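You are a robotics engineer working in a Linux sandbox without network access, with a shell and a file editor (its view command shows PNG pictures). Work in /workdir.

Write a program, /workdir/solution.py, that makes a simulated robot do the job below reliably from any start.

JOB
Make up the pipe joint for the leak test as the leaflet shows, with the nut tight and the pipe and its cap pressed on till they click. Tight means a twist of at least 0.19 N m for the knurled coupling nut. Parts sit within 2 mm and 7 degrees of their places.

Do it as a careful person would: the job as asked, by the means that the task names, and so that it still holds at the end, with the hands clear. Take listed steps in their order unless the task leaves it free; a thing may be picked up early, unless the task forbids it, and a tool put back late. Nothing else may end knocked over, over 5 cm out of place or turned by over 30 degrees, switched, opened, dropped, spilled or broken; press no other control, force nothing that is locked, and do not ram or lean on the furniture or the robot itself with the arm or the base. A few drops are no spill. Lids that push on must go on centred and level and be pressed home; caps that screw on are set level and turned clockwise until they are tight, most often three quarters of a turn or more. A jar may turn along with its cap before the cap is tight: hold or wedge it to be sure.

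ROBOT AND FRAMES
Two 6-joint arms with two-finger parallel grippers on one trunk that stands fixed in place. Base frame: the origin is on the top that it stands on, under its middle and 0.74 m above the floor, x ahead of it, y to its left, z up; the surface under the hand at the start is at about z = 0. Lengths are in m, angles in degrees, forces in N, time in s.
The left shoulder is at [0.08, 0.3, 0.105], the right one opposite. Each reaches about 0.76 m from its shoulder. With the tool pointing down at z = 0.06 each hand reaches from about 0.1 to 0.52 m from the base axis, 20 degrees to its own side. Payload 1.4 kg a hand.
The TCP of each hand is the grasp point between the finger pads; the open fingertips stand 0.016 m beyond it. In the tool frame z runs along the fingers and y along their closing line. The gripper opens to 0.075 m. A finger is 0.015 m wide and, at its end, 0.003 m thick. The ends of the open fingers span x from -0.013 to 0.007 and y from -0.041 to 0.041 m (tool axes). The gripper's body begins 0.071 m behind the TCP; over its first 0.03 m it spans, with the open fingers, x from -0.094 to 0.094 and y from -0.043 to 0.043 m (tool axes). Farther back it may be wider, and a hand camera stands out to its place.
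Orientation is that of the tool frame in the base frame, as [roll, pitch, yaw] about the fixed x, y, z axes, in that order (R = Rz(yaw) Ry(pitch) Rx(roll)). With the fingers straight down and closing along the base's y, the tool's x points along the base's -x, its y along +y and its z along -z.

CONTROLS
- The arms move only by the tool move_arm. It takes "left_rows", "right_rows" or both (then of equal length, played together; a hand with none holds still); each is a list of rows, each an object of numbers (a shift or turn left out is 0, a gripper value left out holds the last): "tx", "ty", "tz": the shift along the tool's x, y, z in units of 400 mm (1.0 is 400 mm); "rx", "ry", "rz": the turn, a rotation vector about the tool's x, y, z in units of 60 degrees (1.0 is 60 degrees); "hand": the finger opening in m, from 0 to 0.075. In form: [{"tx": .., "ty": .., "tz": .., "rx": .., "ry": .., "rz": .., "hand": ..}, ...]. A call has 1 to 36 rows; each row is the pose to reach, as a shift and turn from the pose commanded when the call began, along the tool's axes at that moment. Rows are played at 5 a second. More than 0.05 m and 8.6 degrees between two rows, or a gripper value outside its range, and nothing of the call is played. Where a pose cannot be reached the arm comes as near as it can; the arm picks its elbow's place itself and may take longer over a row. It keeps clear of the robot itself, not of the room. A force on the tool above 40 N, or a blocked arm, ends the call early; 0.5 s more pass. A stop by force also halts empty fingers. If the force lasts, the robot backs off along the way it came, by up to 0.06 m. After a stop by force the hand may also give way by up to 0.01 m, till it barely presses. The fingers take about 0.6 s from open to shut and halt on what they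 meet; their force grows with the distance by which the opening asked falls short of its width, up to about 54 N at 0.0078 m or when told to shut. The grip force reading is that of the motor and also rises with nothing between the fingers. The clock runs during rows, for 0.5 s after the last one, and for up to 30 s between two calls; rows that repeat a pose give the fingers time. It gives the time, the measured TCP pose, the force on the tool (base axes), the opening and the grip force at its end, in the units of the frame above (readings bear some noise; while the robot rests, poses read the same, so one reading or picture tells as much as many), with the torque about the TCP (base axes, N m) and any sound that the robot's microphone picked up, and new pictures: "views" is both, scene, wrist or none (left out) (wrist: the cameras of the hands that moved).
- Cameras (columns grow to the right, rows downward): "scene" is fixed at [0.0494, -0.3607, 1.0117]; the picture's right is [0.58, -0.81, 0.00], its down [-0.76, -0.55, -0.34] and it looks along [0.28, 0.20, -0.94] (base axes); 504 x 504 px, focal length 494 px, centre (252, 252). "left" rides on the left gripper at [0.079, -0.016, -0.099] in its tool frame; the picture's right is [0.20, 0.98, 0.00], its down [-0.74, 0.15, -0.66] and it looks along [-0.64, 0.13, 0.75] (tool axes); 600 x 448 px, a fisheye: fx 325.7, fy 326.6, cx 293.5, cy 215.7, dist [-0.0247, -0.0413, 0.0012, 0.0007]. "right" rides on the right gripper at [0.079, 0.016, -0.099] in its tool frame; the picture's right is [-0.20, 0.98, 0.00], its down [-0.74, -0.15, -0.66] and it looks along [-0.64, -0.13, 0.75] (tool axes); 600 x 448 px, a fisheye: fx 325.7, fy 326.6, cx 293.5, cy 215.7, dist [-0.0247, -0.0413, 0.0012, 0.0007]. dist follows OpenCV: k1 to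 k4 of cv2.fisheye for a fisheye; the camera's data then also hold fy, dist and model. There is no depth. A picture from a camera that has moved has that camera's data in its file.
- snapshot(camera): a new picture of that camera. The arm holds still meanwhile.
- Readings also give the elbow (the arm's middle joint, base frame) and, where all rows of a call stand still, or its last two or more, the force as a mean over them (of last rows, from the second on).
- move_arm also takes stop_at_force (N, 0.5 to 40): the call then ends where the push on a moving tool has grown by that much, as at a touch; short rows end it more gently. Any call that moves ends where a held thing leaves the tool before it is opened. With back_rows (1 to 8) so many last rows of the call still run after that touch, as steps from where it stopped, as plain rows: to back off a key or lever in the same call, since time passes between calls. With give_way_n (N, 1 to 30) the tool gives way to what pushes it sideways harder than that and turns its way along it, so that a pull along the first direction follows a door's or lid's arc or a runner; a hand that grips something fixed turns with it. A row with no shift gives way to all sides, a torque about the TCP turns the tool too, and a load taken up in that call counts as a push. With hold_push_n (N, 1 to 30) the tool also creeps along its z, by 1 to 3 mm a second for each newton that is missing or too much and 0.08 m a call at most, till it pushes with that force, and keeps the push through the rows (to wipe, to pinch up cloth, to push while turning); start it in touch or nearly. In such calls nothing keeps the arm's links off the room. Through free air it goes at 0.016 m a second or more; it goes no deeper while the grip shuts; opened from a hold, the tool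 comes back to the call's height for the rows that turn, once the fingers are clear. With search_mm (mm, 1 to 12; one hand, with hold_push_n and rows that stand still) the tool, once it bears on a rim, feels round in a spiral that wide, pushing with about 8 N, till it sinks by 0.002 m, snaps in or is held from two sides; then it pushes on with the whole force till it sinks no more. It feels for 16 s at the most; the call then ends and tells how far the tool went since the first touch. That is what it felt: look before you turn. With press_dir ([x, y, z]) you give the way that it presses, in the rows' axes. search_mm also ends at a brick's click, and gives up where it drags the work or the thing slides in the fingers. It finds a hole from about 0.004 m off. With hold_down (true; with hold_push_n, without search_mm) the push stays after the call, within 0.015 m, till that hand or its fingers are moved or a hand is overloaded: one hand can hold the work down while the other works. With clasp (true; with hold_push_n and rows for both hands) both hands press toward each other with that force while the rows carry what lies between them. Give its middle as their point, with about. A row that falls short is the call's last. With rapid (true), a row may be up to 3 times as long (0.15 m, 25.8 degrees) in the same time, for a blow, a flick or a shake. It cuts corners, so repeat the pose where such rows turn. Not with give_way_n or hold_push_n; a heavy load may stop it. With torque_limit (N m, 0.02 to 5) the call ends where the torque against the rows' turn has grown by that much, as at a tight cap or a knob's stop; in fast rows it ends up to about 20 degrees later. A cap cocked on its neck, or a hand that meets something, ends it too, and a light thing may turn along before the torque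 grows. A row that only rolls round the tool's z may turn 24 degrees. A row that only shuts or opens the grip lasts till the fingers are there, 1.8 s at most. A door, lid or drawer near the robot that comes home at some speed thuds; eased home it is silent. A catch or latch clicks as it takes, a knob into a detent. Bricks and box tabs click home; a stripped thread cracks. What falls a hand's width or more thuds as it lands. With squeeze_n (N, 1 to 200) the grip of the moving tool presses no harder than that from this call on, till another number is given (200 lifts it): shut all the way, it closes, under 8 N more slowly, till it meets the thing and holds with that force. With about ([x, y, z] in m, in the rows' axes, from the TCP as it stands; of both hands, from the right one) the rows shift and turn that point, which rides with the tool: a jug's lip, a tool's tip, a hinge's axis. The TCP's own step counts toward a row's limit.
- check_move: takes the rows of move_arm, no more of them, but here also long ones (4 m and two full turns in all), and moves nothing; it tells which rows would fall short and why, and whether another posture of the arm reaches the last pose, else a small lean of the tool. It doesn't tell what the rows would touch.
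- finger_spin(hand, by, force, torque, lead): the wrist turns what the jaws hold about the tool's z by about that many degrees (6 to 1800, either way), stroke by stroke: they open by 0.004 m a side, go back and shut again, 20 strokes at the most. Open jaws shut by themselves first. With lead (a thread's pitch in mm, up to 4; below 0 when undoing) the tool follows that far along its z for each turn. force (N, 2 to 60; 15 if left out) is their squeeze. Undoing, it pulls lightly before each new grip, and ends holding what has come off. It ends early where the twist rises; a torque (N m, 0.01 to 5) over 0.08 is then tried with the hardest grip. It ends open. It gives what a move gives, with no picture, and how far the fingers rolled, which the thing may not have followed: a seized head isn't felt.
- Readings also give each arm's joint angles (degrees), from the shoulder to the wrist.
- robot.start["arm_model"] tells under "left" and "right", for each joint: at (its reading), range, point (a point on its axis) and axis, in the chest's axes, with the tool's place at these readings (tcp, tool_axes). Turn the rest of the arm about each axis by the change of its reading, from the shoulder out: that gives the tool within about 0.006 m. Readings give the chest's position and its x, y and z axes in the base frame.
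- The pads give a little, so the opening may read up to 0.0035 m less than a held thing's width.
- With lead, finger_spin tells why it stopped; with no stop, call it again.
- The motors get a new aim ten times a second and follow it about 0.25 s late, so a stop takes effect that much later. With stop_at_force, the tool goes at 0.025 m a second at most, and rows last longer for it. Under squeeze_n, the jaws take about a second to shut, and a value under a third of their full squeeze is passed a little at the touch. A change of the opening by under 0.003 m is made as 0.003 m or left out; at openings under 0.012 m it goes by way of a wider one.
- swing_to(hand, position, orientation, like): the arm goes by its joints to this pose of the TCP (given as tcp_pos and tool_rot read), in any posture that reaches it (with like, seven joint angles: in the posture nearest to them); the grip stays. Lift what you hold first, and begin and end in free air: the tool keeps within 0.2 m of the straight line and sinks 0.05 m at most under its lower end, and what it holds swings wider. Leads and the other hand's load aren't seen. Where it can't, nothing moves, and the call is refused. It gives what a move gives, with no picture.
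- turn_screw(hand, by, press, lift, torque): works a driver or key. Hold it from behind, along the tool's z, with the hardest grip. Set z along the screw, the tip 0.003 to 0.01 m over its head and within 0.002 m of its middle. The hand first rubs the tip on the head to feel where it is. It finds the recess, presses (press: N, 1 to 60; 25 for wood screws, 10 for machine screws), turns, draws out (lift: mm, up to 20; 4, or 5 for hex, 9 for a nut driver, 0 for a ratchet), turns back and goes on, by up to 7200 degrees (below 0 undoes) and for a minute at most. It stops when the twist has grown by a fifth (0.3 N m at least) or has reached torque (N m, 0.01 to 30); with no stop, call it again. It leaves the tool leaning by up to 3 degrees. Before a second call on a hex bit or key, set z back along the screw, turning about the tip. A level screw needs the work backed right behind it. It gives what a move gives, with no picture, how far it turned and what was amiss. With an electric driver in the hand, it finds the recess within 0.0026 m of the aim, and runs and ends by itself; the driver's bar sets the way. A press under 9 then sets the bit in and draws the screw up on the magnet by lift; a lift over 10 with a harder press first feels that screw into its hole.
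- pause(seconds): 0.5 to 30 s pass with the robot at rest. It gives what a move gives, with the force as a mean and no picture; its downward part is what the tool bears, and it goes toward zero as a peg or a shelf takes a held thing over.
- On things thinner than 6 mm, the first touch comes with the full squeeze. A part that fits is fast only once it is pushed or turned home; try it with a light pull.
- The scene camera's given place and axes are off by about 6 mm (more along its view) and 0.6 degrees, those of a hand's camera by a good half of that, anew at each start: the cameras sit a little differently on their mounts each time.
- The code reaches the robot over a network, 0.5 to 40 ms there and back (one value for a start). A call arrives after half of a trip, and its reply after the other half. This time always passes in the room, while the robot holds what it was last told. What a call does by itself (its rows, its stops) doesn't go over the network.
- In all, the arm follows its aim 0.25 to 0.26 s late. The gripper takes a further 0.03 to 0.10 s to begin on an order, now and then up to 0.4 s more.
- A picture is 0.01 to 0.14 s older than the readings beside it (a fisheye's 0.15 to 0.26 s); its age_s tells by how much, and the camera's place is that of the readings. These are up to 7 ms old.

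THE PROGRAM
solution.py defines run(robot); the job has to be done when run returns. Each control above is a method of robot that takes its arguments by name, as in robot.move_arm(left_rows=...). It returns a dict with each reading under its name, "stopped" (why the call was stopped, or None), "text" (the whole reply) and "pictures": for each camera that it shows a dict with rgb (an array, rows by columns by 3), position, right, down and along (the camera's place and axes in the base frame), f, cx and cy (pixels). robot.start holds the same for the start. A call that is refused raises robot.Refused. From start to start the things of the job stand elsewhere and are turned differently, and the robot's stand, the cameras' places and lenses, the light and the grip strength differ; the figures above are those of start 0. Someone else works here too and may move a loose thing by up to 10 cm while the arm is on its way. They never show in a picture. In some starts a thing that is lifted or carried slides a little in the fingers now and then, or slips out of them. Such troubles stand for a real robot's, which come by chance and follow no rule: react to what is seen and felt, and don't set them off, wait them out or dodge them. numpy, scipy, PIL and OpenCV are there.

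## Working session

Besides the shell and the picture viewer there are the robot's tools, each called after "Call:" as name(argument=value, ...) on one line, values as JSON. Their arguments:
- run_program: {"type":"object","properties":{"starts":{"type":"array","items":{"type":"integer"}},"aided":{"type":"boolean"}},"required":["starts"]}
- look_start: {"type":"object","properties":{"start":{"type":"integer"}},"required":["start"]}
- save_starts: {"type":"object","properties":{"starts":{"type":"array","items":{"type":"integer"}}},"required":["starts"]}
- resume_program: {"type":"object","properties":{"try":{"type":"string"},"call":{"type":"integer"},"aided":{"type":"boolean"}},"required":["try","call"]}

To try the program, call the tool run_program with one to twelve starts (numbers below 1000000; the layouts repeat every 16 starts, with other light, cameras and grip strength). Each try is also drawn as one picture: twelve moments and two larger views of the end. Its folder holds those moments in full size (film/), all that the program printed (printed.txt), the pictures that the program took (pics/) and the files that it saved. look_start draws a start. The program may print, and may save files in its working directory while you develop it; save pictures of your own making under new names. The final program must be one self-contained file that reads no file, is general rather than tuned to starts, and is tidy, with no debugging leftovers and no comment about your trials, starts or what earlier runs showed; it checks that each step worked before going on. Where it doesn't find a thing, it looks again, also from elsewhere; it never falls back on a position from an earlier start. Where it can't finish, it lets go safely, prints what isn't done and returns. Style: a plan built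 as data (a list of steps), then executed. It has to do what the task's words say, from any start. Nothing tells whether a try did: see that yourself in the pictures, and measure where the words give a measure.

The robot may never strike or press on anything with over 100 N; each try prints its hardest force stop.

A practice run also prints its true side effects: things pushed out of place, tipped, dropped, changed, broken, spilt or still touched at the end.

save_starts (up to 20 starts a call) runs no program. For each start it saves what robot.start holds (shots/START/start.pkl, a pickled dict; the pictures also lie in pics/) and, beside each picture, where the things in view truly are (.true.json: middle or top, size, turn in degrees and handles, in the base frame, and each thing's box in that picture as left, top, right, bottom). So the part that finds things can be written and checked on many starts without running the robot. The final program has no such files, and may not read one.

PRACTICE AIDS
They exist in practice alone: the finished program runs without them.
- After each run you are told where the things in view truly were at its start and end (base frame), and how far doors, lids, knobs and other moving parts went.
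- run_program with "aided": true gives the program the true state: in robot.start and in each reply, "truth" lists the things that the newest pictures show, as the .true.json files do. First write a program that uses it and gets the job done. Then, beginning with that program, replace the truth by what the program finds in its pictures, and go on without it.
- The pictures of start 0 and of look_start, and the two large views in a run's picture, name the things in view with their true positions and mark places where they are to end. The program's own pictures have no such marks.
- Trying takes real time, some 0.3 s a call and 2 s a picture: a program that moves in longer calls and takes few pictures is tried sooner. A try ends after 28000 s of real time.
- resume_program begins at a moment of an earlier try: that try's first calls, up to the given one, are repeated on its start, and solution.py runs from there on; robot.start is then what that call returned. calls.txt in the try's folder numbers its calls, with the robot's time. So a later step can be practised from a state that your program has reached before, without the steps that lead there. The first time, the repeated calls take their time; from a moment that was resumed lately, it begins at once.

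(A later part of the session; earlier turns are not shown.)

```bash
cd /workdir; cat src/a_head.py src/b_shapes.py src/c_vision.py
```

```text
import cv2
import numpy as np
from scipy import ndimage
from scipy.spatial.transform import Rotation

MM = 0.001
DEG = np.pi / 180
UP = np.array([0.0, 0.0, 1.0])


# ---------------------------------------------------------------- geometry

def unit(v):
    v = np.asarray(v, float)
    return v / np.maximum(np.linalg.norm(v, axis=-1, keepdims=True), 1e-12)


def turn(vector):
    return cv2.Rodrigues(np.array(vector, float))[0]


def rotvec(R):
    sine = np.array([R[2, 1] - R[1, 2], R[0, 2] - R[2, 0], R[1, 0] - R[0, 1]]) / 2
    size, cosine = np.linalg.norm(sine), (np.trace(R) - 1) / 2
    if cosine < -0.99:
        return Rotation.from_matrix(R).as_rotvec()
    return sine * np.arctan2(size, cosine) / max(size, 1e-12)


def angle_between(a, b):
    return float(np.degrees(np.arccos(np.clip(unit(a) @ unit(b), -1, 1))))


def aligning(a, b):
    """The shortest turn that takes direction a to direction b."""
    return turn(unit(np.cross(a, b)) * np.radians(angle_between(a, b)))


class Pose:
    """A place p and a turn R."""

    def __init__(self, p=(0, 0, 0), R=None):
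        self.p = np.array(p, float)
        self.R = np.eye(3) if R is None else np.array(R, float)

    def __matmul__(self, other):
        return Pose(self.R @ other.p + self.p, self.R @ other.R)

    def __call__(self, points):
        return np.asarray(points, float) @ self.R.T + self.p

    def inv(self):
        return Pose(-self.R.T @ self.p, self.R.T)

    def moved(self, step):
        """Shifted by step[:3] and turned about its own origin by step[3:], in the outer axes."""
        return Pose(self.p + step[:3], turn(step[3:]) @ self.R)

    def shifted(self, shift):
        return Pose(self.p + shift, self.R)

    def minus(self, other):
        return np.concatenate([self.p - other.p, rotvec(self.R @ other.R.T)])

    @property
    def axis(self):
        return self.R[:, 2]


def hinge(point, vector):
    """A turn by a rotation vector about a point."""
    R = turn(vector)
    return Pose(point - R @ point, R)


def lever(arm):
    """Takes a small shift and turn of one point to those of a point that lies arm away on the same body."""
    x, y, z = arm
    matrix = np.eye(6)
    matrix[:3, 3:] = [[0, z, -y], [-z, 0, x], [y, -x, 0]]
    return matrix


def twice(R):
    matrix = np.zeros((6, 6))
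    matrix[:3, :3] = matrix[3:, 3:] = R
    return matrix


def circle(radius, height, count):
    phi = np.linspace(0, 2 * np.pi, count, endpoint=False)
    return np.c_[radius * np.cos(phi), radius * np.sin(phi), np.full(count, height)]


def spread(across, up, tilt, yaw=0.001):
    """Standard deviations, given in mm and degrees, for the six ways that a thing may lie off."""
    return np.r_[np.array([across, across, up]) * MM, np.array([tilt, tilt, yaw]) * DEG]


# ---------------------------------------------------------------- shapes

# Colour channels; each reads higher on its material than on what surrounds it.
LIGHT, DARK, RED, BLUE, BRASS = range(5)
CHANNELS = np.array([[0.30, 0.50, 0.20], [-0.30, -0.50, -0.20], [0.9, -0.6, -0.3],
                     [-0.7, 0.0, 0.7], [0.5, 0.3, -0.8]], np.float32)
GAMMAS = np.array([2.1, 2.1, 1.6, 1.6, 1.6], np.float32)
CONTRAST = np.array([0.03, 0.03, 0.05, 0.05, 0.04])
PLATE_CURVES = 1000
SIGHT = 0.5


class Edges:
    """Edge points, the way along each, the way into its stronger side, its channel and its curve."""
    FIELDS = ("point", "along", "inward", "channel", "curve", "tag")

    def __init__(self, *values):
        for name, value in zip(self.FIELDS, values):
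            setattr(self, name, np.asarray(value))

    def __getitem__(self, keep):
        return Edges(*(getattr(self, name)[keep] for name in self.FIELDS))

    def __len__(self):
        return len(self.point)

    @staticmethod
    def join(parts):
        return Edges(*(np.concatenate([getattr(e, name) for e in parts]) for name in Edges.FIELDS))

    def placed(self, pose):
        return Edges(pose(self.point), self.along @ pose.R.T, self.inward @ pose.R.T,
                     self.channel, self.curve, self.tag)


class Turned:
    """A solid of revolution about z, from a closed profile that runs up its outer wall.

    A corner is (radius, height, marks) in mm. Its marks say what to look for in a picture:
    o  its circle where that is an outline,     h  the same, as the lit rim of a dark hole,
    c  its circle where it is a crease,         s  the outline of the wall up to the next corner,
    b  its circle as the foot of a brass stud,  n  circle and wall are of brass.
    """

    def __init__(self, channel, corners):
        self.channel = channel
        self.marks = [c[2] for c in corners]
        self.set_profile(np.array([c[:2] for c in corners], float) * MM)

    def set_profile(self, rz):
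        self.rz = rz
        self.run = unit(np.roll(rz, -1, 0) - rz)
        self.normal = np.c_[self.run[:, 1], -self.run[:, 0]]
        self.radius, self.height = rz[:, 0].max(), rz[:, 1].max()

    def edges(self, eye, spacing):
        parts = []
        for i, marks in enumerate(self.marks):
            channel = BRASS if "n" in marks else self.channel
            if set(marks) & set("ohcb"):
                parts.append(self._circle(i, marks, channel, eye, spacing))
            if "s" in marks:
                parts += self._wall(i, channel, eye, spacing)
        found = Edges.join(parts)
        return found[~self.hides(found.point + 0.15 * MM * found.tag[:, 3:], eye)]

    def _circle(self, i, marks, channel, eye, spacing):
        r, z = self.rz[i]
        phi = np.linspace(0, 2 * np.pi, max(12, int(2 * np.pi * r / spacing)), endpoint=False)
        out = np.c_[np.cos(phi), np.sin(phi), 0 * phi]

        def spun(v):
            return v[0] * out + v[1] * UP

        point = spun((r, z))
        view = unit(eye - point)
        before, after = ((spun(self.normal[k]) * view).sum(1) for k in (i - 1, i))
        crease = (before > 0) & (after > 0)
        outline = before * after < 0
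        after_is_lit = self.normal[i, 1] > self.normal[i - 1, 1]
        if "b" in marks:
            keep, use_after, channels = crease, crease, np.full(len(phi), BRASS)
        else:
            keep = (outline & bool(set(marks) & set("oh"))) | (crease & ("c" in marks))
            use_after = np.where(crease, after_is_lit, after > 0)
            channels = np.where(crease | ("h" in marks), LIGHT, channel)
        inward = np.where(use_after[:, None], spun(self.run[i]), -spun(self.run[i - 1]))
        lift = spun(unit(self.normal[i] + self.normal[i - 1]))
        tag = np.c_[np.full(len(phi), i), 0 * phi, phi, lift]
        return Edges(point, np.cross(UP, out), inward, channels, 4 * i + crease, tag)[keep]

    def _wall(self, i, channel, eye, spacing):
        a, b = self.rz[i], self.rz[(i + 1) % len(self.rz)]
        nr, nz = self.normal[i]
        reach = nr * np.hypot(eye[0], eye[1])
        lean = nr * a[0] + nz * (a[1] - eye[2])
        if abs(lean) >= abs(reach):
            return []
        count = max(1, int(np.linalg.norm(b - a) / spacing))
        share = (np.arange(count) + 0.5) / count
        rz = a + share[:, None] * (b - a)
        parts = []
        for side in (0, 1):
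            phi = np.arctan2(eye[1], eye[0]) + (2 * side - 1) * np.arccos(lean / reach)
            out = np.array([np.cos(phi), np.sin(phi), 0])
            one = np.ones((count, 1))
            normal = one * (nr * out + nz * UP)
            parts.append(Edges(rz[:, :1] * out + rz[:, 1:] * UP, one * (self.run[i, 0] * out + self.run[i, 1] * UP),
                               -normal, np.full(count, channel), np.full(count, 4 * i + 2 + side),
                               np.c_[one * i, share, one * phi, normal]))
        return parts

    def hides(self, points, eye):
        """Which of the points have this solid between them and the eye."""
        d = eye - points
        hit = np.zeros(len(points), bool)
        dd, pd, pp = (d[:, :2] ** 2).sum(1), (points[:, :2] * d[:, :2]).sum(1), (points[:, :2] ** 2).sum(1)
        with np.errstate(divide="ignore", invalid="ignore"):
            for (r0, z0), (r1, z1) in zip(self.rz, np.roll(self.rz, -1, 0)):
                if abs(z1 - z0) < 1e-5:
                    s = (z0 - points[:, 2]) / d[:, 2]
                    r2 = pp + s * (2 * pd + s * dd)
                    hit |= (s > 0) & (s < 1) & (r2 >= min(r0, r1) ** 2) & (r2 <= max(r0, r1) ** 2)
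                elif max(r0, r1) > 0:
                    k = (r1 - r0) / (z1 - z0)
                    e, f = r0 + k * (points[:, 2] - z0), k * d[:, 2]
                    a, b = dd - f * f, pd - e * f
                    root = np.sqrt(b * b - a * (pp - e * e))
                    for s in ((root - b) / a, (-root - b) / a):
                        z = points[:, 2] + s * d[:, 2]
                        hit |= (s > 0) & (s < 1) & (z >= min(z0, z1)) & (z <= max(z0, z1))
        return hit


class Plate:
    """A flat box that lies on the table; sizes in mm."""

    def __init__(self, length, width, height, channel):
        self.half = np.array([length, width]) * MM / 2
        self.height, self.channel = height * MM, channel
        self.radius = float(np.linalg.norm(self.half))

    def edges(self, eye, spacing):
        parts = []
        for i, out in enumerate(np.array([[1.0, 0, 0], [0, 1, 0], [-1, 0, 0], [0, -1, 0]])):
            along = np.cross(UP, out)
            depth, span = self.half[i % 2], self.half[1 - i % 2] - 3 * MM
            s = np.linspace(-span, span, max(4, int(span / spacing)))[:, None]
            one = np.ones_like(s)
            facing = (eye @ out - depth) / np.linalg.norm(eye - depth * out)
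            if not -0.02 < facing < 0.12:
                near = facing > 0
                line = (depth + (0 if near else 0.3 * MM)) * out + s * along + self.height * UP
                parts.append(Edges(line, one * along, -one * out, np.full(len(s), LIGHT if near else self.channel),
                                   np.full(len(s), PLATE_CURVES + i), np.c_[one * i, s, one * 0, one * out]))
        return Edges.join(parts)

    def hides(self, points, eye):
        return np.zeros(len(points), bool)


class Stand:
    """The fitting on its plate."""

    def __init__(self, plate, fitting):
        self.plate, self.fitting = plate, fitting
        self.radius, self.height = plate.radius, fitting.height

    def edges(self, eye, spacing):
        plate = self.plate.edges(eye, spacing)
        return Edges.join([plate[~self.fitting.hides(plate.point, eye)], self.fitting.edges(eye, spacing)])

    def hides(self, points, eye):
        return self.fitting.hides(points, eye)


class Fingertips:
    """The outlines of the two wide open fingertips as the hand's own camera sees them; mm in the tool frame."""

    def __init__(self, *outlines):
        parts = []
        for n, corners in enumerate(np.array(o) * MM for o in outlines):
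            for i, (a, b) in enumerate(zip(corners[:-1], corners[1:])):
                count = max(1, int(np.linalg.norm((b - a)[1:]) / MM))
                points = a + (np.arange(count)[:, None] + 0.5) / count * (b - a)
                along = np.tile(unit(b - a), (count, 1))
                parts.append(Edges(points, along, np.cross(points - MOUNT.p, along), np.full(count, DARK),
                                   np.full(count, 10 * n + i), np.zeros((count, 6))))
        self.all = Edges.join(parts)
        self.radius = self.height = 0.04

    def edges(self, eye, spacing):
        return self.all

    def hides(self, points, eye):
        return np.zeros(len(points), bool)


def torus(middle, half_width, half_height, lift):
    a = np.linspace(0, 2 * np.pi, 16, endpoint=False) + np.pi / 16
    return [(middle + half_width * np.cos(t), lift + half_height * np.sin(t), "os") for t in a]


MOUNT = Pose(np.array([79.5, 16.3, -98.2]) * MM, turn([-0.5148, -0.6325, 1.6896]))
FINGER_HULLS = [np.array(h) * MM for h in (
    [(7, 0, 17), (7, 3, 17), (-3, 0, 19), (-13, 0, 14), (-33, 0, -12), (7, 9, -12), (7, 0, -12)],
    [(7, 0, -11), (7, 9, -11), (-33, 0, -11), (-48, 0, -35), (-48, 0, -70), (8, 0, -70), (8, 29, -65), (6, 29, -46)])]
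LEFT_TIP = [(5.6, -43.67, 0.8), (5.6, -40.56, 18.5), (4.6, -37.92, 18.45), (-1.35, -37.5, 18.0),
            (-5.26, -37.5, 17.2), (-9.83, -37.5, 12.8)]
RIGHT_TIP = [(-11.4, 38.8, 23.9), (-1.4, 38.42, 22.5), (4.6, 38.07, 19.85), (5.6, 40.36, 18.8), (5.6, 43.88, -1.3)]
FITTING = Turned(DARK, [(0, 21, ""), (26, 21, ""), (26, 33, ""), (19.3, 33, "s"), (20.1, 68, ""), (21.6, 68, "s"),
                        (21.1, 85, "oc"), (17.8, 84.4, "hc"), (17.5, 66, ""), (13, 66, ""), (13, 40, ""), (0, 40, "")])
SHAPES = {
    "fingertips": Fingertips(LEFT_TIP, RIGHT_TIP),
    "stand": Stand(Plate(127.6, 127.6, 21.7, LIGHT), FITTING),
    "fitting": FITTING,
    "board": Plate(168.9, 188.9, 7.6, DARK),
    "pipe": Turned(BLUE, [(10.5, 0.5, ""), (12.6, 0.5, "os"), (12.6, 119.9, "o"), (10.9, 120.3, "hc")]),
    "seal": Turned(RED, torus(14.9, 1.9, 2.4, 3.0)),
    "thrust ring": Turned(DARK, [(13.1, 0.7, "o"), (16.75, 0.7, "os"), (16.85, 11.95, "oc"), (13.1, 11.5, "oc")]),
    "grip ring": Turned(LIGHT, [(12.7, 0.3, ""), (17.2, 0.3, "os"), (17.2, 3.4, "os"), (15.35, 13, "o"),
                                (12.7, 13, "hc")]),
    "liner": Turned(BRASS, [(7.2, 0.7, ""), (9.5, 0.7, "os"), (9.85, 25, ""), (12.2, 25, "s"), (12.2, 27, "o"),
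                            (7.2, 27.1, "hc")]),
    "nut": Turned(BLUE, [(21.5, 0.5, ""), (27, 0.5, "os"), (27.2, 33.6, "os"), (19.7, 42, "o"), (13.5, 42, "hc"),
                         (13.5, 38, ""), (21.5, 28, "")]),
    "cap": Turned(DARK, [(13, 0, ""), (19.3, 0, "os"), (19.45, 31.1, "oc"), (16.4, 33.9, "o"), (4.8, 34.2, "bns"),
                         (4.1, 45.4, "on"), (0, 45.4, ""), (0, 28, ""), (13, 28, "")]),
}


# ---------------------------------------------------------------- pictures

class Thing:
    """A shape at a pose: in the base frame, or in the tool frame while it is held.

    It was expected at its first pose, give or take doubt (six standard deviations, in the frame about).
    """

    def __init__(self, kind, pose, doubt=spread(0.001, 0.001, 0.001), held=False, about=None):
        self.kind, self.shape, self.held = kind, SHAPES[kind], held
        self.pose = self.expected = pose
        about = about or Pose(pose.p)
        self.firmness = twice(about.R.T) @ lever(about.p - pose.p) / np.asarray(doubt)[:, None]
        self.match = self.support = 0.0

    def at(self, pose):
        return Thing(self.kind, pose)

    def may_hide(self, other, eye):
        if isinstance(self.shape, (Plate, Fingertips)):
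            return False
        middles = [t.pose(t.shape.height / 2 * UP) - eye for t in (self, other)]
        sizes = [np.hypot(t.shape.radius, t.shape.height / 2) / np.linalg.norm(m) for t, m in zip((self, other), middles)]
        return angle_between(*middles) * DEG < np.arcsin(np.minimum(sizes, 1)).sum()

    def hides(self, points, eye):
        back = self.pose.inv()
        return self.shape.hides(back(points), back(eye))


class View:
    """One picture, its lens and the pose of its camera (x right, y down, z along the view)."""

    def __init__(self, picture):
        self.rgb = np.asarray(picture["rgb"])
        axes = np.array([picture["right"], picture["down"], picture["along"]], float).T
        self.pose = Pose(picture["position"], Rotation.from_matrix(axes).as_matrix())
        self.focal = np.array([picture["f"], picture.get("fy", picture["f"])], float)
        self.centre = np.array([picture["cx"], picture["cy"]], float)
        self.dist = np.array(picture["dist"], float) if picture.get("model") == "fisheye" else None
        self.size = np.array(self.rgb.shape[1::-1])
        v, u = np.indices(self.rgb.shape[:2])
        self.rim = (np.hypot(u - self.centre[0], v - self.centre[1]) > 285).astype(np.uint8)
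        self.hand, self.blind = np.zeros_like(self.rim), self.rim
        self.maps, self._gradients = self._channel_maps(), {}

    def _channel_maps(self):
        """The picture, white-balanced and levelled on its bright greys, in each colour channel."""
        rgb = self.rgb.astype(np.float32)
        sample = rgb[::4, ::4].reshape(-1, 3)
        sample = sample[sample.max(1) < 250]
        level = sample.mean(1)
        white = np.median(sample[level >= np.percentile(level, 65)], 0)
        self.colour = (rgb / white * (white.mean() / max(white.mean(), 150.0))).astype(np.float32)
        return np.stack([self.colour ** g @ w for w, g in zip(CHANNELS, GAMMAS)], -1)

    def _bend(self, theta):
        t2, k = theta * theta, self.dist
        return 1 + t2 * (k[0] + t2 * (k[1] + t2 * (k[2] + t2 * k[3])))

    def pixels(self, local):
        if self.dist is None:
            return local[..., :2] / np.maximum(local[..., 2:], 1e-6) * self.focal + self.centre
        r = np.maximum(np.hypot(local[..., 0], local[..., 1]), 1e-12)
        theta = np.minimum(np.arctan2(r, local[..., 2]), 1.4)
        return local[..., :2] * (theta * self._bend(theta) / r)[..., None] * self.focal + self.centre

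    def project(self, points):
        return self.pixels((np.asarray(points, float) - self.pose.p) @ self.pose.R)

    def rays(self, uv):
        m = (np.asarray(uv, float) - self.centre) / self.focal
        if self.dist is None:
            return unit(np.concatenate([m, np.ones_like(m[..., :1])], -1)) @ self.pose.R.T
        d = np.maximum(np.linalg.norm(m, axis=-1, keepdims=True), 1e-12)
        theta = d
        for _ in range(10):
            theta = np.minimum(d / self._bend(theta), 1.4)
        return np.concatenate([m * np.sin(theta) / d, np.cos(theta)], -1) @ self.pose.R.T

    def on_level(self, uv, z):
        rays = self.rays(uv)
        return self.pose.p + rays * (z - self.pose.p[2]) / np.minimum(rays[..., 2:], -1e-3)

    def blind_to_hand(self, opening, mount):
        """Marks the pixels that the gripper covers."""
        self.hand = np.zeros_like(self.rim)
        for side in (-1, 1):
            for hull in FINGER_HULLS:
                corners = (hull + [0, opening / 2, 0]) * [1, side, 1]
                pixels = np.round(self.pixels(mount.inv()(corners))).astype(np.int32)
                cv2.fillConvexPoly(self.hand, cv2.convexHull(pixels), 1)
        self.hand[int(self.centre[1]) + 120:] = 1
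        self.hand = cv2.dilate(self.hand, np.ones((13, 13), np.uint8))
        self.blind = self.rim | self.hand

    def shows(self, uv, margin=3):
        inside = ((uv >= margin) & (uv <= self.size - 1 - margin)).all(-1)
        at = np.clip(np.round(uv), 0, self.size - 1).astype(int)
        return inside & (self.blind[at[..., 1], at[..., 0]] == 0)

    def read(self, uv, channel):
        """Interpolated values at uv (points, samples, 2), each point in its own channel."""
        x = np.clip(uv[..., 0], 0, self.size[0] - 1.001)
        y = np.clip(uv[..., 1], 0, self.size[1] - 1.001)
        i, j = x.astype(int), y.astype(int)
        x, y, c, m = x - i, y - j, channel[:, None], self.maps
        return (m[j, i, c] * (1 - x) + m[j, i + 1, c] * x) * (1 - y) + (m[j + 1, i, c] * (1 - x) + m[j + 1, i + 1, c] * x) * y

    def tone(self, pose, radius, height):
        """The brightness of the darker part of a circle about a pose's axis."""
        uv = self.project(pose(circle(radius, height, 48)))
        uv = np.round(uv[self.shows(uv)]).astype(int)
        return float(np.percentile(self.colour[uv[:, 1], uv[:, 0]].mean(1), 30)) if len(uv) else 1.0

    def outline(self, thing, others=(), spacing_px=3.0):
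        """The edges of a thing that the camera can see, their pixels and their inward normals."""
        eye = self.pose.p
        spacing = spacing_px * np.linalg.norm(thing.pose.p - eye) / self.focal[0]
        edges = thing.shape.edges(thing.pose.inv()(eye), spacing).placed(thing.pose)
        uv = self.project(edges.point)
        keep = self.shows(uv)
        edges, uv = edges[keep], uv[keep]
        along = unit(self.project(edges.point + 1e-4 * edges.along) - uv)
        normal = np.c_[-along[:, 1], along[:, 0]]
        normal *= np.sign(((self.project(edges.point + 1e-4 * edges.inward) - uv) * normal).sum(1))[:, None]
        keep = np.ones(len(uv), bool)
        for other in others:
            if other is not thing and len(uv) and other.may_hide(thing, eye):
                keep &= ~other.hides(edges.point + 0.3 * MM * unit(eye - edges.point), eye)
        return edges[keep], uv[keep], normal[keep]

    def slopes(self, edges, uv, normal, reach):
        """How steeply each point's channel rises along its normal, pooled with its neighbours on the curve."""
        offsets = np.arange(-reach - 2, reach + 2.01, 0.5)
        line = uv[:, None] + offsets[:, None] * normal[:, None]
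        side = np.c_[-normal[:, 1], normal[:, 0]][:, None]
        values = sum(self.read(line + k * side, edges.channel) for k in (-1, 0, 1)) / 3
        slope = 2 * ndimage.gaussian_filter1d(values, 1.6, axis=1, order=1, mode="nearest")
        gamma = GAMMAS[edges.channel]
        light = self.read(line[:, ::2], np.full(len(uv), LIGHT)).mean(1) ** (1 / GAMMAS[LIGHT])
        slope *= self.shows(line, 1) / (gamma * np.maximum(light, 0.15) ** (gamma - 1))[:, None]
        joined = ((np.diff(edges.curve) == 0) & (np.linalg.norm(np.diff(uv, axis=0), axis=1) < 15))[:, None]
        pooled, count = slope.copy(), np.ones((len(uv), 1))
        pooled[1:] += 0.6 * joined * slope[:-1]
        pooled[:-1] += 0.6 * joined * slope[1:]
        count[1:] += 0.6 * joined
        count[:-1] += 0.6 * joined
        return offsets[3:-3], (pooled / count)[:, 3:-3]

    def find_edges(self, edges, uv, normal, reach):
        """For each point, how far along its normal the real edge lies, and how well that shows (0 to 1)."""
        offsets, slope = self.slopes(edges, uv, normal, reach)
        left, mid, right = slope[:, :-2], slope[:, 1:-1], slope[:, 2:]
        peaks = np.where((mid >= left) & (mid > right) & (mid > 0), mid, 0)
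        best = np.argmax(peaks * np.exp(-0.5 * (offsets[1:-1] / (0.7 * reach)) ** 2), 1)
        rows = np.arange(len(uv))
        a, b, c = left[rows, best], mid[rows, best], right[rows, best]
        shift = offsets[1:-1][best] + 0.25 * np.clip((a - c) / np.minimum(a - 2 * b + c, -1e-9), -1, 1)
        return shift, np.clip((peaks[rows, best] - 0.003) / 0.02, 0, 1)

    def shift_rates(self, points, normal):
        """Pixels along the normal for each metre that a point moves along x, y and z."""
        uv = self.project(points)
        return np.stack([((self.project(points + 1e-5 * e) - uv) * normal).sum(1) / 1e-5 for e in np.eye(3)], 1)

    def sight(self, thing, others, reach, held=False):
        """Measures a thing against its edges: (pose in the camera's frame, firmness, firmness times the shift seen).

        Sets the thing's match (the share of its visible outline that lies on an edge) and support (in points).
        """
        self.blind = self.rim if held else self.rim | self.hand
        edges, uv, normal = self.outline(thing, others)
        thing.match = thing.support = 0.0
        if len(uv) < 10:
            return None
        shift, weight = self.find_edges(edges, uv, normal, reach)
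        rates = self.shift_rates(edges.point, normal)
        J = np.c_[rates @ self.pose.R, np.cross(edges.point - thing.pose.p, rates) @ self.pose.R]
        curves, index = np.unique(edges.curve, return_inverse=True)
        member = np.eye(len(curves))[index]
        scale = np.linalg.norm(rates, axis=1) @ member / member.sum(0)
        bias = np.hypot(0.2, scale * np.where(curves >= PLATE_CURVES, 0.35 * MM, 0.1 * MM))
        J = np.c_[J, member]
        loose = reach / scale.mean() * np.r_[np.ones(3), np.full(3, 1 / max(thing.shape.radius, thing.shape.height))]
        prior = np.diag(np.r_[loose, bias] ** -2.0)
        step = np.zeros(J.shape[1])
        for _ in range(4):
            w = weight / (1 + ((shift - J @ step) / (reach / 3)) ** 2) / (0.35 * reach) ** 2
            H, g = J.T @ (J * w[:, None]), J.T @ (w * shift)
            step = np.linalg.solve(H + prior, g)
        thing.support = float((np.minimum(2 * weight, 1) * (np.abs(shift) < 1.2)).sum())
        thing.match = thing.support / len(uv)
        gain = np.linalg.solve((H + prior)[6:, 6:], np.c_[H[6:, :6], g[6:]])
        values, vectors = np.linalg.eigh(H[:6, :6] - H[:6, 6:] @ gain[:, :6])
        root = np.sqrt(np.maximum(values, 1e-6))
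        target = vectors.T @ (g[:6] - H[:6, 6:] @ gain[:, 6]) / root * (values > 1e-3)
        return self.pose.inv() @ thing.pose, root[:, None] * vectors.T, target

    def gradients(self, blur):
        """Each channel's slope along the columns and rows, blurred and taken against the light there."""
        if blur not in self._gradients:
            maps = cv2.GaussianBlur(self.maps, (0, 0), blur)
            light = np.maximum(maps[..., LIGHT:LIGHT + 1], 1e-6) ** (1 / GAMMAS[LIGHT])
            level = GAMMAS * np.maximum(light, 0.15) ** (GAMMAS - 1) / (blur * (1 - (self.rim | self.hand))[..., None] + 1e-9)
            self._gradients[blur] = [np.gradient(maps, axis=axis) / level for axis in (1, 0)]
        return self._gradients[blur]

    def scan(self, kind, middle, radius, height, yaws=(0,), blur=1.5, others=(), count=4):
        """The upright poses within radius of middle whose outlines follow the picture's edges best."""
        self.blind = self.rim | self.hand
        along_u, along_v = self.gradients(blur)
        cell, found = 0.04, []
        cells = cell * np.arange(-np.ceil(radius / cell - 0.5), np.ceil(radius / cell - 0.5) + 0.5)
        for x, y in ((x, y) for x in cells for y in cells if np.hypot(x, y) < radius + 0.7 * cell):
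            place = np.array([middle[0] + x, middle[1] + y, height])
            distance = np.linalg.norm(place - self.pose.p)
            if distance > SIGHT or not self.shows(self.project(place), -40):
                continue
            steps = np.linspace(-cell / 2, cell / 2, int(cell * self.focal[0] / distance / blur) + 2)
            shifts = np.stack(np.meshgrid(steps, steps), -1).reshape(-1, 2)
            for yaw in yaws:
                pose = Pose(place, turn(yaw * UP))
                edges, uv, normal = self.outline(Thing(kind, pose), others, 2 + 2 * blur)
                if len(uv) < 8:
                    continue
                rates = np.stack([(self.project(edges.point + MM * e) - uv) / MM for e in np.eye(3)[:2]])
                at = np.clip(np.round(uv + np.tensordot(shifts, rates, 1)), 0, self.size - 1).astype(int)
                where = at[..., 1], at[..., 0], edges.channel
                slope = along_u[where] * normal[:, 0] + along_v[where] * normal[:, 1]
                score = np.clip(slope / CONTRAST[edges.channel], -0.5, 1).sum(1) / (len(uv) + 12)
                found.append((score.max(), pose.shifted(np.r_[shifts[score.argmax()], 0])))
        best = []
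        for _, pose in sorted(found, key=lambda f: -f[0]):
            if len(best) < count and all(np.linalg.norm(pose.minus(b) * [1, 1, 1, 0, 0, 0.03]) > 0.008 for b in best):
                best.append(pose)
        return best

    def dark_plate(self, plate, middle, radius):
        """The pose near middle at which a plate best covers what is dark, with light table around it."""
        self.blind = self.rim | self.hand
        cell = 0.005
        steps = cell * np.arange(-round(radius / cell), round(radius / cell) + 1)
        ground = np.stack(np.meshgrid(steps + middle[0], steps + middle[1], plate.height), -1)[:, :, 0]
        uv = self.project(ground)
        at = np.clip(np.round(uv), 0, self.size - 1).astype(int)
        light = cv2.blur(self.colour.mean(2), (3, 3))[at[..., 1], at[..., 0]]
        shown = self.shows(uv) & (np.linalg.norm(ground - self.pose.p, axis=-1) < SIGHT)
        dark = shown * np.clip((0.78 - light / np.percentile(np.r_[light[shown], 1], 70)) / 0.08, -1, 1)
        patch = np.stack(np.meshgrid(*[cell * np.arange(-32, 33)] * 2), -1)
        scores = []
        for R in (turn(yaw * DEG * UP) for yaw in range(0, 180, 4)):
            outside = (np.abs(patch @ R[:2, :2]) - plate.half).max(-1)
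            kernel = (outside < 0) - 2.0 * ((outside > 0) & (outside < 0.025))
            score = cv2.filter2D(dark, -1, kernel, borderType=cv2.BORDER_CONSTANT)
            scores.append((score.max(), Pose(ground.reshape(-1, 3)[score.argmax()] * [1, 1, 0], R)))
        return max(scores, key=lambda entry: entry[0])[1]

    def refine(self, thing, reaches, others=()):
        """Draws one thing onto the edges with the camera held fixed."""
        for reach in reaches:
            sighting = self.sight(thing, others, reach, thing.held)
            if sighting is None:
                return
            A = np.vstack([sighting[1] @ twice(self.pose.R.T), thing.firmness])
            b = np.r_[sighting[2], thing.firmness @ thing.expected.minus(thing.pose)]
            thing.pose = thing.pose.moved(np.linalg.lstsq(A, b, rcond=None)[0])
```

```bash
cd /workdir; cat src/d_belief.py src/e_hand.py src/f_scene.py
```

```text
# ---------------------------------------------------------------- where the hand and the things truly are

JOINTS = [0, 1, 3, 4, 5, 6]
# What lies between the readings and the truth: each joint's offset, its sag under gravity (per N m)
# and its play; the base's shift and lean; the camera's shift and turn on its mount.
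ERROR_MEAN = np.r_[np.zeros(6), np.array([0, 0.1, 0.07, 0.4, 0.2, 0]) * DEG,
                   np.array([-0.15, -0.06, -0.06, -0.08, -0.08, -0.08]) * DEG,
                   np.array([0, 0, -5]) * MM, np.array([0, -0.8, 0]) * DEG, np.zeros(6)]
ERROR_DOUBT = np.r_[np.array([0.001, 1.2, 1.2, 4, 3, 4]) * DEG, np.array([0.001, 0.1, 0.1, 0.4, 0.3, 0.001]) * DEG,
                    np.full(6, 0.12 * DEG), spread(0.001, 5, 0.5), spread(3, 3, 0.35, 0.35)]
ERRORS = len(ERROR_MEAN)
SLACK = spread(0.5, 0.5, 0.15, 0.15)


class Chain:
    """The arm's six joints as its model gives them."""

    def __init__(self, model, chest):
        self.at, self.range = (np.radians(model[key])[JOINTS] for key in ("at", "range"))
        self.points = np.array(model["point"])[JOINTS] + chest
        self.axes = unit(np.array(model["axis"])[JOINTS])
        self.tool = Pose(np.array(model["tcp"]) + chest, Rotation.from_matrix(np.array(model["tool_axes"]).T).as_matrix())

    def frames(self, q):
        """A point on each joint's axis, the axes, and the tool."""
        link, points, axes = Pose(), [], []
        for point, axis, angle in zip(self.points, self.axes, q - self.at):
            points.append(link(point))
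            axes.append(link.R @ axis)
            link = link @ hinge(point, axis * angle)
        return np.array(points), np.array(axes), link @ self.tool

    def solve(self, goal, q, margin=2 * DEG):
        """Joint angles near q that put the tool at goal, and by how much (m) they miss; the turn gives way first."""
        weight = np.r_[1, 1, 1, 0.02, 0.02, 0.02]
        low, high = self.range[:, 0] + margin, self.range[:, 1] - margin
        for _ in range(30):
            points, axes, tool = self.frames(q)
            miss = goal.minus(tool)
            rates, free = joint_rates(points, axes, tool.p) * weight[:, None], np.ones(6, bool)
            for _ in range(2):
                used = rates * free
                step = np.linalg.solve(used.T @ used + 1e-6 * np.eye(6), used.T @ (weight * miss))
                free &= ~((q <= low) & (step < 0) | (q >= high) & (step > 0))
            before, q = q, np.clip(q + step / max(1, np.abs(step).max() / 0.3), low, high)
            if np.abs(q - before).max() < 2e-5:
                break
        return q, float(np.linalg.norm(miss * [1, 1, 1, 0.15, 0.15, 0.15]))


def joint_rates(points, axes, at):
    return np.hstack([np.cross(axes, at - points), axes]).T


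class Posture:
    """The arm at joint angles q, with the tool as it is read and the side of its play that each joint leans on."""

    def __init__(self, chain, q, lean, tool=None):
        self.q, self.lean = q, lean
        self.points, self.axes, modelled = chain.frames(q)
        self.tool = tool or modelled
        p = self.points
        centres = np.array([p[0], (p[1] + p[2]) / 2, (p[2] + p[3]) / 2, p[4], p[5], modelled([-0.04, 0, -0.09])])
        weights = -9.81 * np.array([0, 1.5, 1.0, 0.45, 0.4, 0.6])[:, None] * UP
        gravity = [np.cross(centres[i:] - p[i], weights[i:]).sum(0) @ self.axes[i] for i in range(6)]
        self.bends = np.hstack([np.eye(6), np.diag(gravity), np.diag(lean)])

    def error(self, errors):
        """Takes the tool as it is read to where it truly is."""
        total = Pose(errors[18:21], turn(errors[21:24]))
        for point, axis, angle in zip(self.points, self.axes, self.bends @ errors[:18]):
            total = total @ hinge(point, axis * angle)
        return total


class Shot:
    """What one picture told: for each thing, its pose in the camera's frame and how firmly that is known."""

    def __init__(self, posture, slack_doubt):
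        self.posture, self.slack_doubt = posture, slack_doubt
        self.slack = np.zeros(6)
        self.sightings = {}


class Belief:
    """A least-squares fit of the arm's errors and the things' poses to all pictures so far."""

    def __init__(self, mount):
        self.given_mount = mount
        self.errors = ERROR_MEAN.copy()
        self.shots, self.things = [], []
        self.covariance, self.slot = np.diag(ERROR_DOUBT ** 2), {}

    @property
    def mount(self):
        return self.given_mount.moved(self.errors[24:])

    def tool_of(self, shot):
        return (shot.posture.error(self.errors) @ shot.posture.tool).moved(shot.slack)

    def doubt(self, thing):
        i = self.slot.get(thing)
        return np.full(6, np.inf) if i is None else np.sqrt(np.diag(self.covariance)[i:i + 6])

    def _terms(self, shot, robust):
        """The shot's rows of the fit: the columns they use, their rates (slack last) and their misses."""
        tool, posture = self.tool_of(shot), shot.posture
        camera = tool @ self.mount
        rates = np.zeros((6, ERRORS + 6))
        rates[:, :18] = joint_rates(posture.points, posture.axes, posture.tool(self.mount.p)) @ posture.bends
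        rates[:, 18:24] = lever(camera.p)
        rates[:, 24:ERRORS] = twice(tool.R)
        rates[:, ERRORS:] = lever(camera.p - tool.p)
        in_hand = np.zeros_like(rates)
        in_hand[:, 24:ERRORS] = np.eye(6)
        things = [thing for thing in shot.sightings if thing in self.slot]
        A, b = np.zeros((6 * len(things) + 6, ERRORS + 6 * len(things) + 6)), []
        for k, thing in enumerate(things):
            seen, firmness, target = shot.sightings[thing]
            eye, eye_rates = (self.mount, in_hand) if thing.held else (camera, rates)
            miss = target - firmness @ (eye.inv() @ thing.pose).minus(seen)
            weight = (1 + miss @ miss / 16) ** -0.5 if robust else 1
            own = weight * firmness @ twice(eye.R.T)
            through_eye = -own @ lever(thing.pose.p - eye.p) @ eye_rates
            rows = slice(6 * k, 6 * k + 6)
            A[rows, :ERRORS], A[rows, -6:] = through_eye[:, :ERRORS], through_eye[:, ERRORS:]
            A[rows, ERRORS + 6 * k:ERRORS + 6 * k + 6] = own
            b.append(weight * miss)
        A[-6:, -6:] = np.diag(1 / shot.slack_doubt)
        columns = np.concatenate([np.arange(ERRORS)] + [self.slot[thing] + np.arange(6) for thing in things])
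        return columns, A, np.concatenate(b + [-shot.slack / shot.slack_doubt])

    def _add(self, H, g, shot, robust):
        """Adds the shot to the normal equations with its slack eliminated; returns how to get that back."""
        columns, A, b = self._terms(shot, robust)
        N, n = A.T @ A, A.T @ b
        gain = np.linalg.solve(N[-6:, -6:], np.c_[N[-6:, :-6], n[-6:]])
        H[np.ix_(columns, columns)] += N[:-6, :-6] - N[:-6, -6:] @ gain[:, :-1]
        g[columns] += n[:-6] - N[:-6, -6:] @ gain[:, -1]
        return lambda step: gain[:, -1] - gain[:, :-1] @ step[columns]

    def _past(self):
        self.slot = {thing: ERRORS + 6 * k for k, thing in enumerate(self.things)}
        size = ERRORS + 6 * len(self.things)
        H, g = np.zeros((size, size)), np.zeros(size)
        H[:ERRORS, :ERRORS] = np.diag(ERROR_DOUBT ** -2.0)
        g[:ERRORS] = (ERROR_MEAN - self.errors) / ERROR_DOUBT ** 2
        for thing, i in self.slot.items():
            block = thing.firmness.T @ thing.firmness
            H[i:i + 6, i:i + 6] = block
            g[i:i + 6] = block @ thing.expected.minus(thing.pose)
        return H, g, [(shot, self._add(H, g, shot, True)) for shot in self.shots]

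    def _step(self, step):
        self.errors = self.errors + step[:ERRORS]
        for thing, i in self.slot.items():
            thing.pose = thing.pose.moved(step[i:i + 6])

    def settle(self, rounds=1):
        for _ in range(rounds):
            H, g, slacks = self._past()
            self.covariance = np.linalg.inv(H)
            step = self.covariance @ g
            self._step(step)
            for shot, slack_step in slacks:
                shot.slack = shot.slack + slack_step(step)

    def in_view(self, shot, view, things):
        """Sets the view's camera, and returns a stand-in for each thing at its place in the base frame."""
        tool = self.tool_of(shot)
        view.pose = tool @ self.mount
        return {thing: thing.at(tool @ thing.pose if thing.held else thing.pose) for thing in things}

    def fit(self, shot, view, things, reaches, hiding=()):
        """Draws the things' outlines onto the picture's edges, seeking these over ever fewer pixels."""
        if shot in self.shots:
            self.shots.remove(shot)
        self.things += [thing for thing in things if thing not in self.things]
        past, pull, _ = self._past()
        for reach in reaches:
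            placed = self.in_view(shot, view, list(things) + list(hiding))
            shot.sightings = {}
            for thing in things:
                narrow = thing.held and thing.kind != "fingertips"
                sighting = view.sight(placed[thing], placed.values(), min(reach, 3) if narrow else reach, thing.held)
                thing.match, thing.support = placed[thing].match, placed[thing].support
                if sighting and (reach > 3 or thing.match > 0.3):
                    shot.sightings[thing] = sighting
            H, g = past.copy(), pull.copy()
            slack_step = self._add(H, g, shot, False)
            step = np.linalg.solve(H, g)
            pull = pull - past @ step
            self._step(step)
            shot.slack = shot.slack + slack_step(step)
        self.shots.append(shot)
        self.settle()
        self.in_view(shot, view, ())

    def forget(self, thing):
        if thing in self.things:
            self.things.remove(thing)
            self.settle()


# ---------------------------------------------------------------- moving the hand

WIDE = 0.075
ROW_SHIFT, ROW_TURN = 0.4, 60 * DEG
# How far each joint trails its command against friction.
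FRICTION = np.array([0.25, 0.3, 0.4, 0.4, 0.35, 0.3]) * DEG
MOST_LAG = spread(1.5, 1.5, 0.6, 0.6)
STIFFNESS = np.array([80.0, 80, 80, 10, 10, 10])


class Trouble(Exception):
    """A step that did not work."""


def facing(heading, tilt):
    """The tool's turn with the fingers down, leaning outward by tilt along a heading (degrees)."""
    return turn(heading * DEG * UP) @ turn([0, -tilt * DEG, 0]) @ np.diag([-1.0, 1, -1])


def between(a, b, step, turn_step=6 * DEG):
    """Poses in even steps from a (left out) to b."""
    change = b.minus(a)
    count = int(max(1, np.ceil(np.linalg.norm(change[:3]) / step), np.ceil(np.linalg.norm(change[3:]) / turn_step)))
    return [a.moved(change * k / count) for k in range(1, count + 1)]


class Hand:
    """The right hand, moved in true base coordinates."""

    def __init__(self, robot):
        self.robot = robot
        self.chain = Chain(robot.start["arm_model"]["right"], np.array(robot.start["chest position"]))
        self.q, self.lean, self.lag, self.sounds = None, np.zeros(6), np.zeros(6), ""
        self.note(robot.start)
        self.command = self.read
        self.belief = Belief(self.read.inv() @ View(robot.start["pictures"]["right"]).pose)

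    def note(self, reply):
        q = np.radians(reply["right_joint angles"])[JOINTS]
        if self.q is not None:
            self.lean = np.clip(self.lean + (q - self.q) / (0.25 * DEG), -1, 1)
        self.q = q
        self.read = Pose(reply["right_tcp_pos"], Rotation.from_euler("xyz", reply["right_tool_rot"], degrees=True).as_matrix())
        self.force, self.torque = np.array(reply["right_ft_force"]), np.array(reply["right_ft_torque"])
        self.opening, self.squeeze, self.text = reply["right_opening"], reply["right_gripper_force"], reply.get("text", "")
        self.stopped = reply.get("stopped") or "out of reach" in self.text
        self.sounds += " ".join(line for line in self.text.splitlines() if line.startswith("heard"))
        self.picture = reply.get("pictures", {}).get("right")

    def call(self, control, **arguments):
        self.note(getattr(self.robot, control)(**arguments))

    def error(self, posture):
        """Takes a read pose to the true one; near the last picture, also by what only that picture showed."""
        error = posture.error(self.belief.errors)
        if not self.belief.shots:
            return error
        last = self.belief.shots[-1]
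        nearness = np.exp(-np.sum((posture.tool.minus(last.posture.tool) / np.repeat([0.08, 0.35], 3)) ** 2))
        return (error @ posture.tool).moved(nearness * last.slack) @ posture.tool.inv()

    @property
    def tool(self):
        return self.error(Posture(self.chain, self.q, self.lean, self.read)) @ self.read

    def reading_at(self, goal, q=None, margin=2 * DEG):
        """What the pose will read with the tool truly at goal, the joint angles there, and how far they miss."""
        q = self.q if q is None else q
        read, miss = goal, 0.0
        for _ in range(3):
            read = self.error(Posture(self.chain, q, self.lean, read)).inv() @ goal
            q, miss = self.chain.solve(read, q, margin)
        return read, q, miss

    def heading_of(self, place):
        return float(np.degrees(np.arctan2(*(place - self.chain.points[0])[1::-1])))

    def play(self, poses, opening=None, **options):
        """Commands a run of read poses, one to a row."""
        poses = [pose for a, b in zip([self.command] + poses, poses) for pose in between(a, b, 0.045, 8.2 * DEG)]
        for first in range(0, len(poses), 36):
            rows, batch = [], poses[first:first + 36]
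            for pose in batch:
                local = self.command.inv() @ pose
                values = np.r_[local.p / ROW_SHIFT, rotvec(local.R) / ROW_TURN]
                rows.append(dict(zip(("tx", "ty", "tz", "rx", "ry", "rz"), values.tolist())))
                if opening is not None:
                    rows[-1]["hand"] = float(np.clip(opening, 0, WIDE))
            self.call("move_arm", right_rows=rows, **options)
            self.command = self.read if self.stopped else batch[-1]
            if self.stopped:
                break

    def path(self, goals, step, force=0.0):
        """Read poses along straight lines through true poses, each as near as the joints allow."""
        poses, q, corner = [], self.q, self.command
        for goal in goals:
            line = between(corner, self.loaded(self.reading_at(goal, q)[0], force), step)
            corner = line[-1]
            for pose in line:
                q, miss = self.chain.solve(pose, q)
                poses.append(pose if miss < 0.1 * MM else self.chain.frames(q)[2])
        return poses, q

    def move(self, *goals, step=0.035, rest=1, **options):
        """Goes in straight lines through true poses, and rests for so many rows at the last."""
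        poses, _ = self.path(goals, step)
        self.play(poses + poses[-1:] * rest, **options)

    def ease(self, *goals, step=0.003, shake=3.0, steady=(0, 0, 0.01), free=True, force=0.0, **options):
        """Like move, but shakes the joints out of their friction on the way, about a steady point of the tool."""
        poses, q = self.path(goals, step, force)
        points, axes, tool = self.chain.frames(q)
        patterns = FRICTION * (1 - 2 * np.indices([2] * 6).reshape(6, -1).T)[:32]
        quietest = patterns[np.linalg.norm(patterns @ joint_rates(points, axes, tool(steady))[:3].T, axis=1).argmin()]
        twitch = shake * joint_rates(points, axes, tool.p) @ quietest
        sizes = np.r_[np.ones(len(poses)), 1, 0.8, 0.65, 0.5, 0.35, 0.2, 0, 0]
        sizes[-2::-2] *= -1
        poses += poses[-1:] * 8
        self.play([pose.moved(twitch * size - self.lag * (force == 0)) for pose, size in zip(poses, sizes)], **options)
        if free and not self.stopped:
            self.lag += 0.4 * (np.clip(self.read.minus(self.command), -MOST_LAG, MOST_LAG) - self.lag)

    def shift(self, shift, **options):
        self.move(self.tool.shifted(shift), **options)

    def loaded(self, rest, force):
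        """The command under which the tool stays at the read pose rest and bears down with that force."""
        q, _ = self.chain.solve(rest, self.q, 0)
        points, axes, tool = self.chain.frames(q)
        return self.chain.frames(q - force * joint_rates(points, axes, tool.p)[2] / STIFFNESS)[2] if force else rest

    def grip(self, opening, rows=4, **options):
        self.play([self.command] * rows, opening, **options)

    def holds(self, width):
        return self.opening > width - 0.006

    def shot(self):
        """A picture from where the hand rests, and a Shot to hold what it shows."""
        picture = self.picture or self.robot.snapshot(camera="right")["pictures"]["right"]
        self.picture = None
        view = View(picture)
        shot = Shot(Posture(self.chain, self.q, self.lean, view.pose @ self.belief.given_mount.inv()), SLACK)
        view.blind_to_hand(self.opening, self.belief.mount)
        self.belief.in_view(shot, view, ())
        return shot, view


# ---------------------------------------------------------------- finding the things

REACHES = (12, 8, 5, 3, 2, 2)
BOARD_TOP = 0.008
RING_SEATS = np.array([[x, y, 0] for x in (-40, 40) for y in (-45, 45)]) * MM
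LEAST_MATCH = {"stand": 0.55, "thrust ring": 0.45}


class Scene:
    """The things by name, kept in step with the pictures."""

    def __init__(self, hand):
        self.hand, self.belief = hand, hand.belief
        self.things = {}
        self.fingertips = Thing("fingertips", Pose(), held=True)
        self.shot = self.view = None

    def __getitem__(self, name):
        return self.things[name]

    def __contains__(self, name):
        return name in self.things

    def put(self, name, thing):
        self.drop(name)
        self.things[name] = thing
        return thing

    def drop(self, name):
        """Forgets where a thing is; what earlier pictures of it tell about the arm is kept."""
        thing = self.things.pop(name, None)
        if thing in self.belief.things and sum(thing in shot.sightings for shot in self.belief.shots) < 2:
            self.belief.things.remove(thing)

    def loosen(self, names, doubt):
        for name in names:
            if name in self and not self[name].held:
                self.put(name, Thing(self[name].kind, self[name].pose, doubt))

    def pose_of(self, name):
        thing = self.things[name]
        return self.hand.tool @ thing.pose if thing.held else thing.pose

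    def look(self, held=False):
        """Takes a picture and fits the things to it; a held thing only if asked to."""
        self.shot, self.view = self.hand.shot()
        self.refit(REACHES, held)

    def refit(self, reaches, held=False):
        things = [thing for thing in self.things.values() if held or not thing.held]
        hiding = [thing for thing in self.things.values() if thing not in things]
        self.belief.fit(self.shot, self.view, things + [self.fingertips] * (self.hand.opening > WIDE - MM), reaches, hiding)

    def sees(self, name):
        """Whether the last picture shows the thing where it is thought to be."""
        return name in self and shows_well(self[name])

    def posts(self, but=None):
        """What stands about, as rows of x, y, radius and top."""
        rows = []
        for name, thing in self.things.items():
            place = thing.pose.p
            if name == but or thing.held:
                continue
            if name == "stand":
                rows += [(*place[:2], FITTING.radius, FITTING.height), (*place[:2], 0.08, thing.shape.plate.height)]
            elif name == "ring board":
                rows += [(*seat[:2], 0.0155, 0.024) for seat in thing.pose(RING_SEATS)
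                         if but not in self or np.linalg.norm((seat - self[but].pose.p)[:2]) > 0.012]
            elif isinstance(thing.shape, Turned):
                rows.append((*place[:2], thing.shape.radius, place[2] + thing.shape.height))
        return np.array(rows).reshape(-1, 4)

    def stand_ins(self, but=None):
        placed = self.belief.in_view(self.shot, self.view, self.things.values())
        return [placed[thing] for name, thing in self.things.items() if name != but]

    def candidates(self, name, kind, middle, radius, height, doubt):
        """Fits of a shape near middle in the last picture, the best first."""
        others, rough = self.stand_ins(but=name), kind in ("stand", "fitting")
        yaws = np.arange(0, 90, 6) * DEG if kind == "stand" else (0,)
        fits = [Thing(kind, pose, doubt)
                for pose in self.view.scan(kind, middle, radius, height, yaws, 4 if rough else 1.5, others)]
        for fit in fits:
            self.view.refine(fit, (14, 10, 7, 5, 3, 2, 2) if rough else (5, 3, 2, 2), others)
        return sorted(fits, key=lambda fit: -fit.support * fit.match / (fit.support + 15))

    def adopt(self, name, fit, height, doubt):
        """Takes a fit in the last picture for the thing, which stands upright at about that height."""
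        upright = Pose(np.r_[fit.pose.p[:2], height], aligning(fit.pose.axis, UP) @ fit.pose.R)
        thing = self.put(name, Thing(fit.kind, upright, doubt))
        self.belief.things.append(thing)
        self.shot.sightings[thing] = self.view.sight(fit, self.stand_ins(but=name), 2)
        self.belief.settle(3)
        self.refit((4, 3, 2, 2))

    def ahead(self):
        """The middle of the stretch of table that the last picture shows."""
        return self.view.on_level(self.view.centre - [0, 50], 0.0)

    def find(self, name):
        """Seeks a thing all over the last picture."""
        self.drop(name)
        if name == "stand":
            self._find_stand()
        elif name.endswith("board"):
            self._find_board(name)
        else:
            self._find_part(name)
        return name in self

    def _find_stand(self):
        for fitting in self.candidates("stand", "fitting", self.ahead(), 0.2, 0, spread(30, 20, 5))[:2]:
            fits = self.candidates("stand", "stand", fitting.pose.p, 0.01, fitting.pose.p[2], spread(30, 20, 5, 10))
            if fits and shows_well(fits[0], 60):
                return self.adopt("stand", fits[0], 0.0, spread(100, 0.3, 0.1, 20))

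    def _find_board(self, name):
        fit = Thing("board", self.view.dark_plate(SHAPES["board"], self.ahead(), 0.25), spread(30, 10, 2, 10))
        self.view.refine(fit, (14, 10, 7, 5, 3, 2, 2), self.stand_ins())
        taken = any(np.linalg.norm(thing.pose.p - fit.pose.p) < 0.13 for thing in self.things.values()
                    if thing.kind in ("board", "stand"))
        if fit.match > 0.8 and fit.support > 50 and not taken:
            self.adopt(name, fit, 0.0, spread(100, 0.3, 0.1, 20))

    def _find_part(self, name):
        others = [thing for thing in self.things.values() if thing.kind != "board" and not thing.held]
        for fit in self.candidates(name, name, self.ahead(), 0.2, 0.012, spread(20, 6, 0.5)):
            taken = any(np.linalg.norm((other.pose.p - fit.pose.p)[:2]) < fit.shape.radius + 0.008 for other in others)
            pale = name == "thrust ring" and self.view.tone(fit.pose, 0.0168, 0.006) > 0.38 * self.view.tone(fit.pose, 0.035, 0)
            if shows_well(fit, 25) and -0.01 < fit.pose.p[2] < 0.032 and not taken and not pale:
                return self.adopt(name, fit, 0.012, spread(100, 6, 0.3))


def shows_well(thing, support=15):
    return thing.match > LEAST_MATCH.get(thing.kind, 0.65) and thing.support > support
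```

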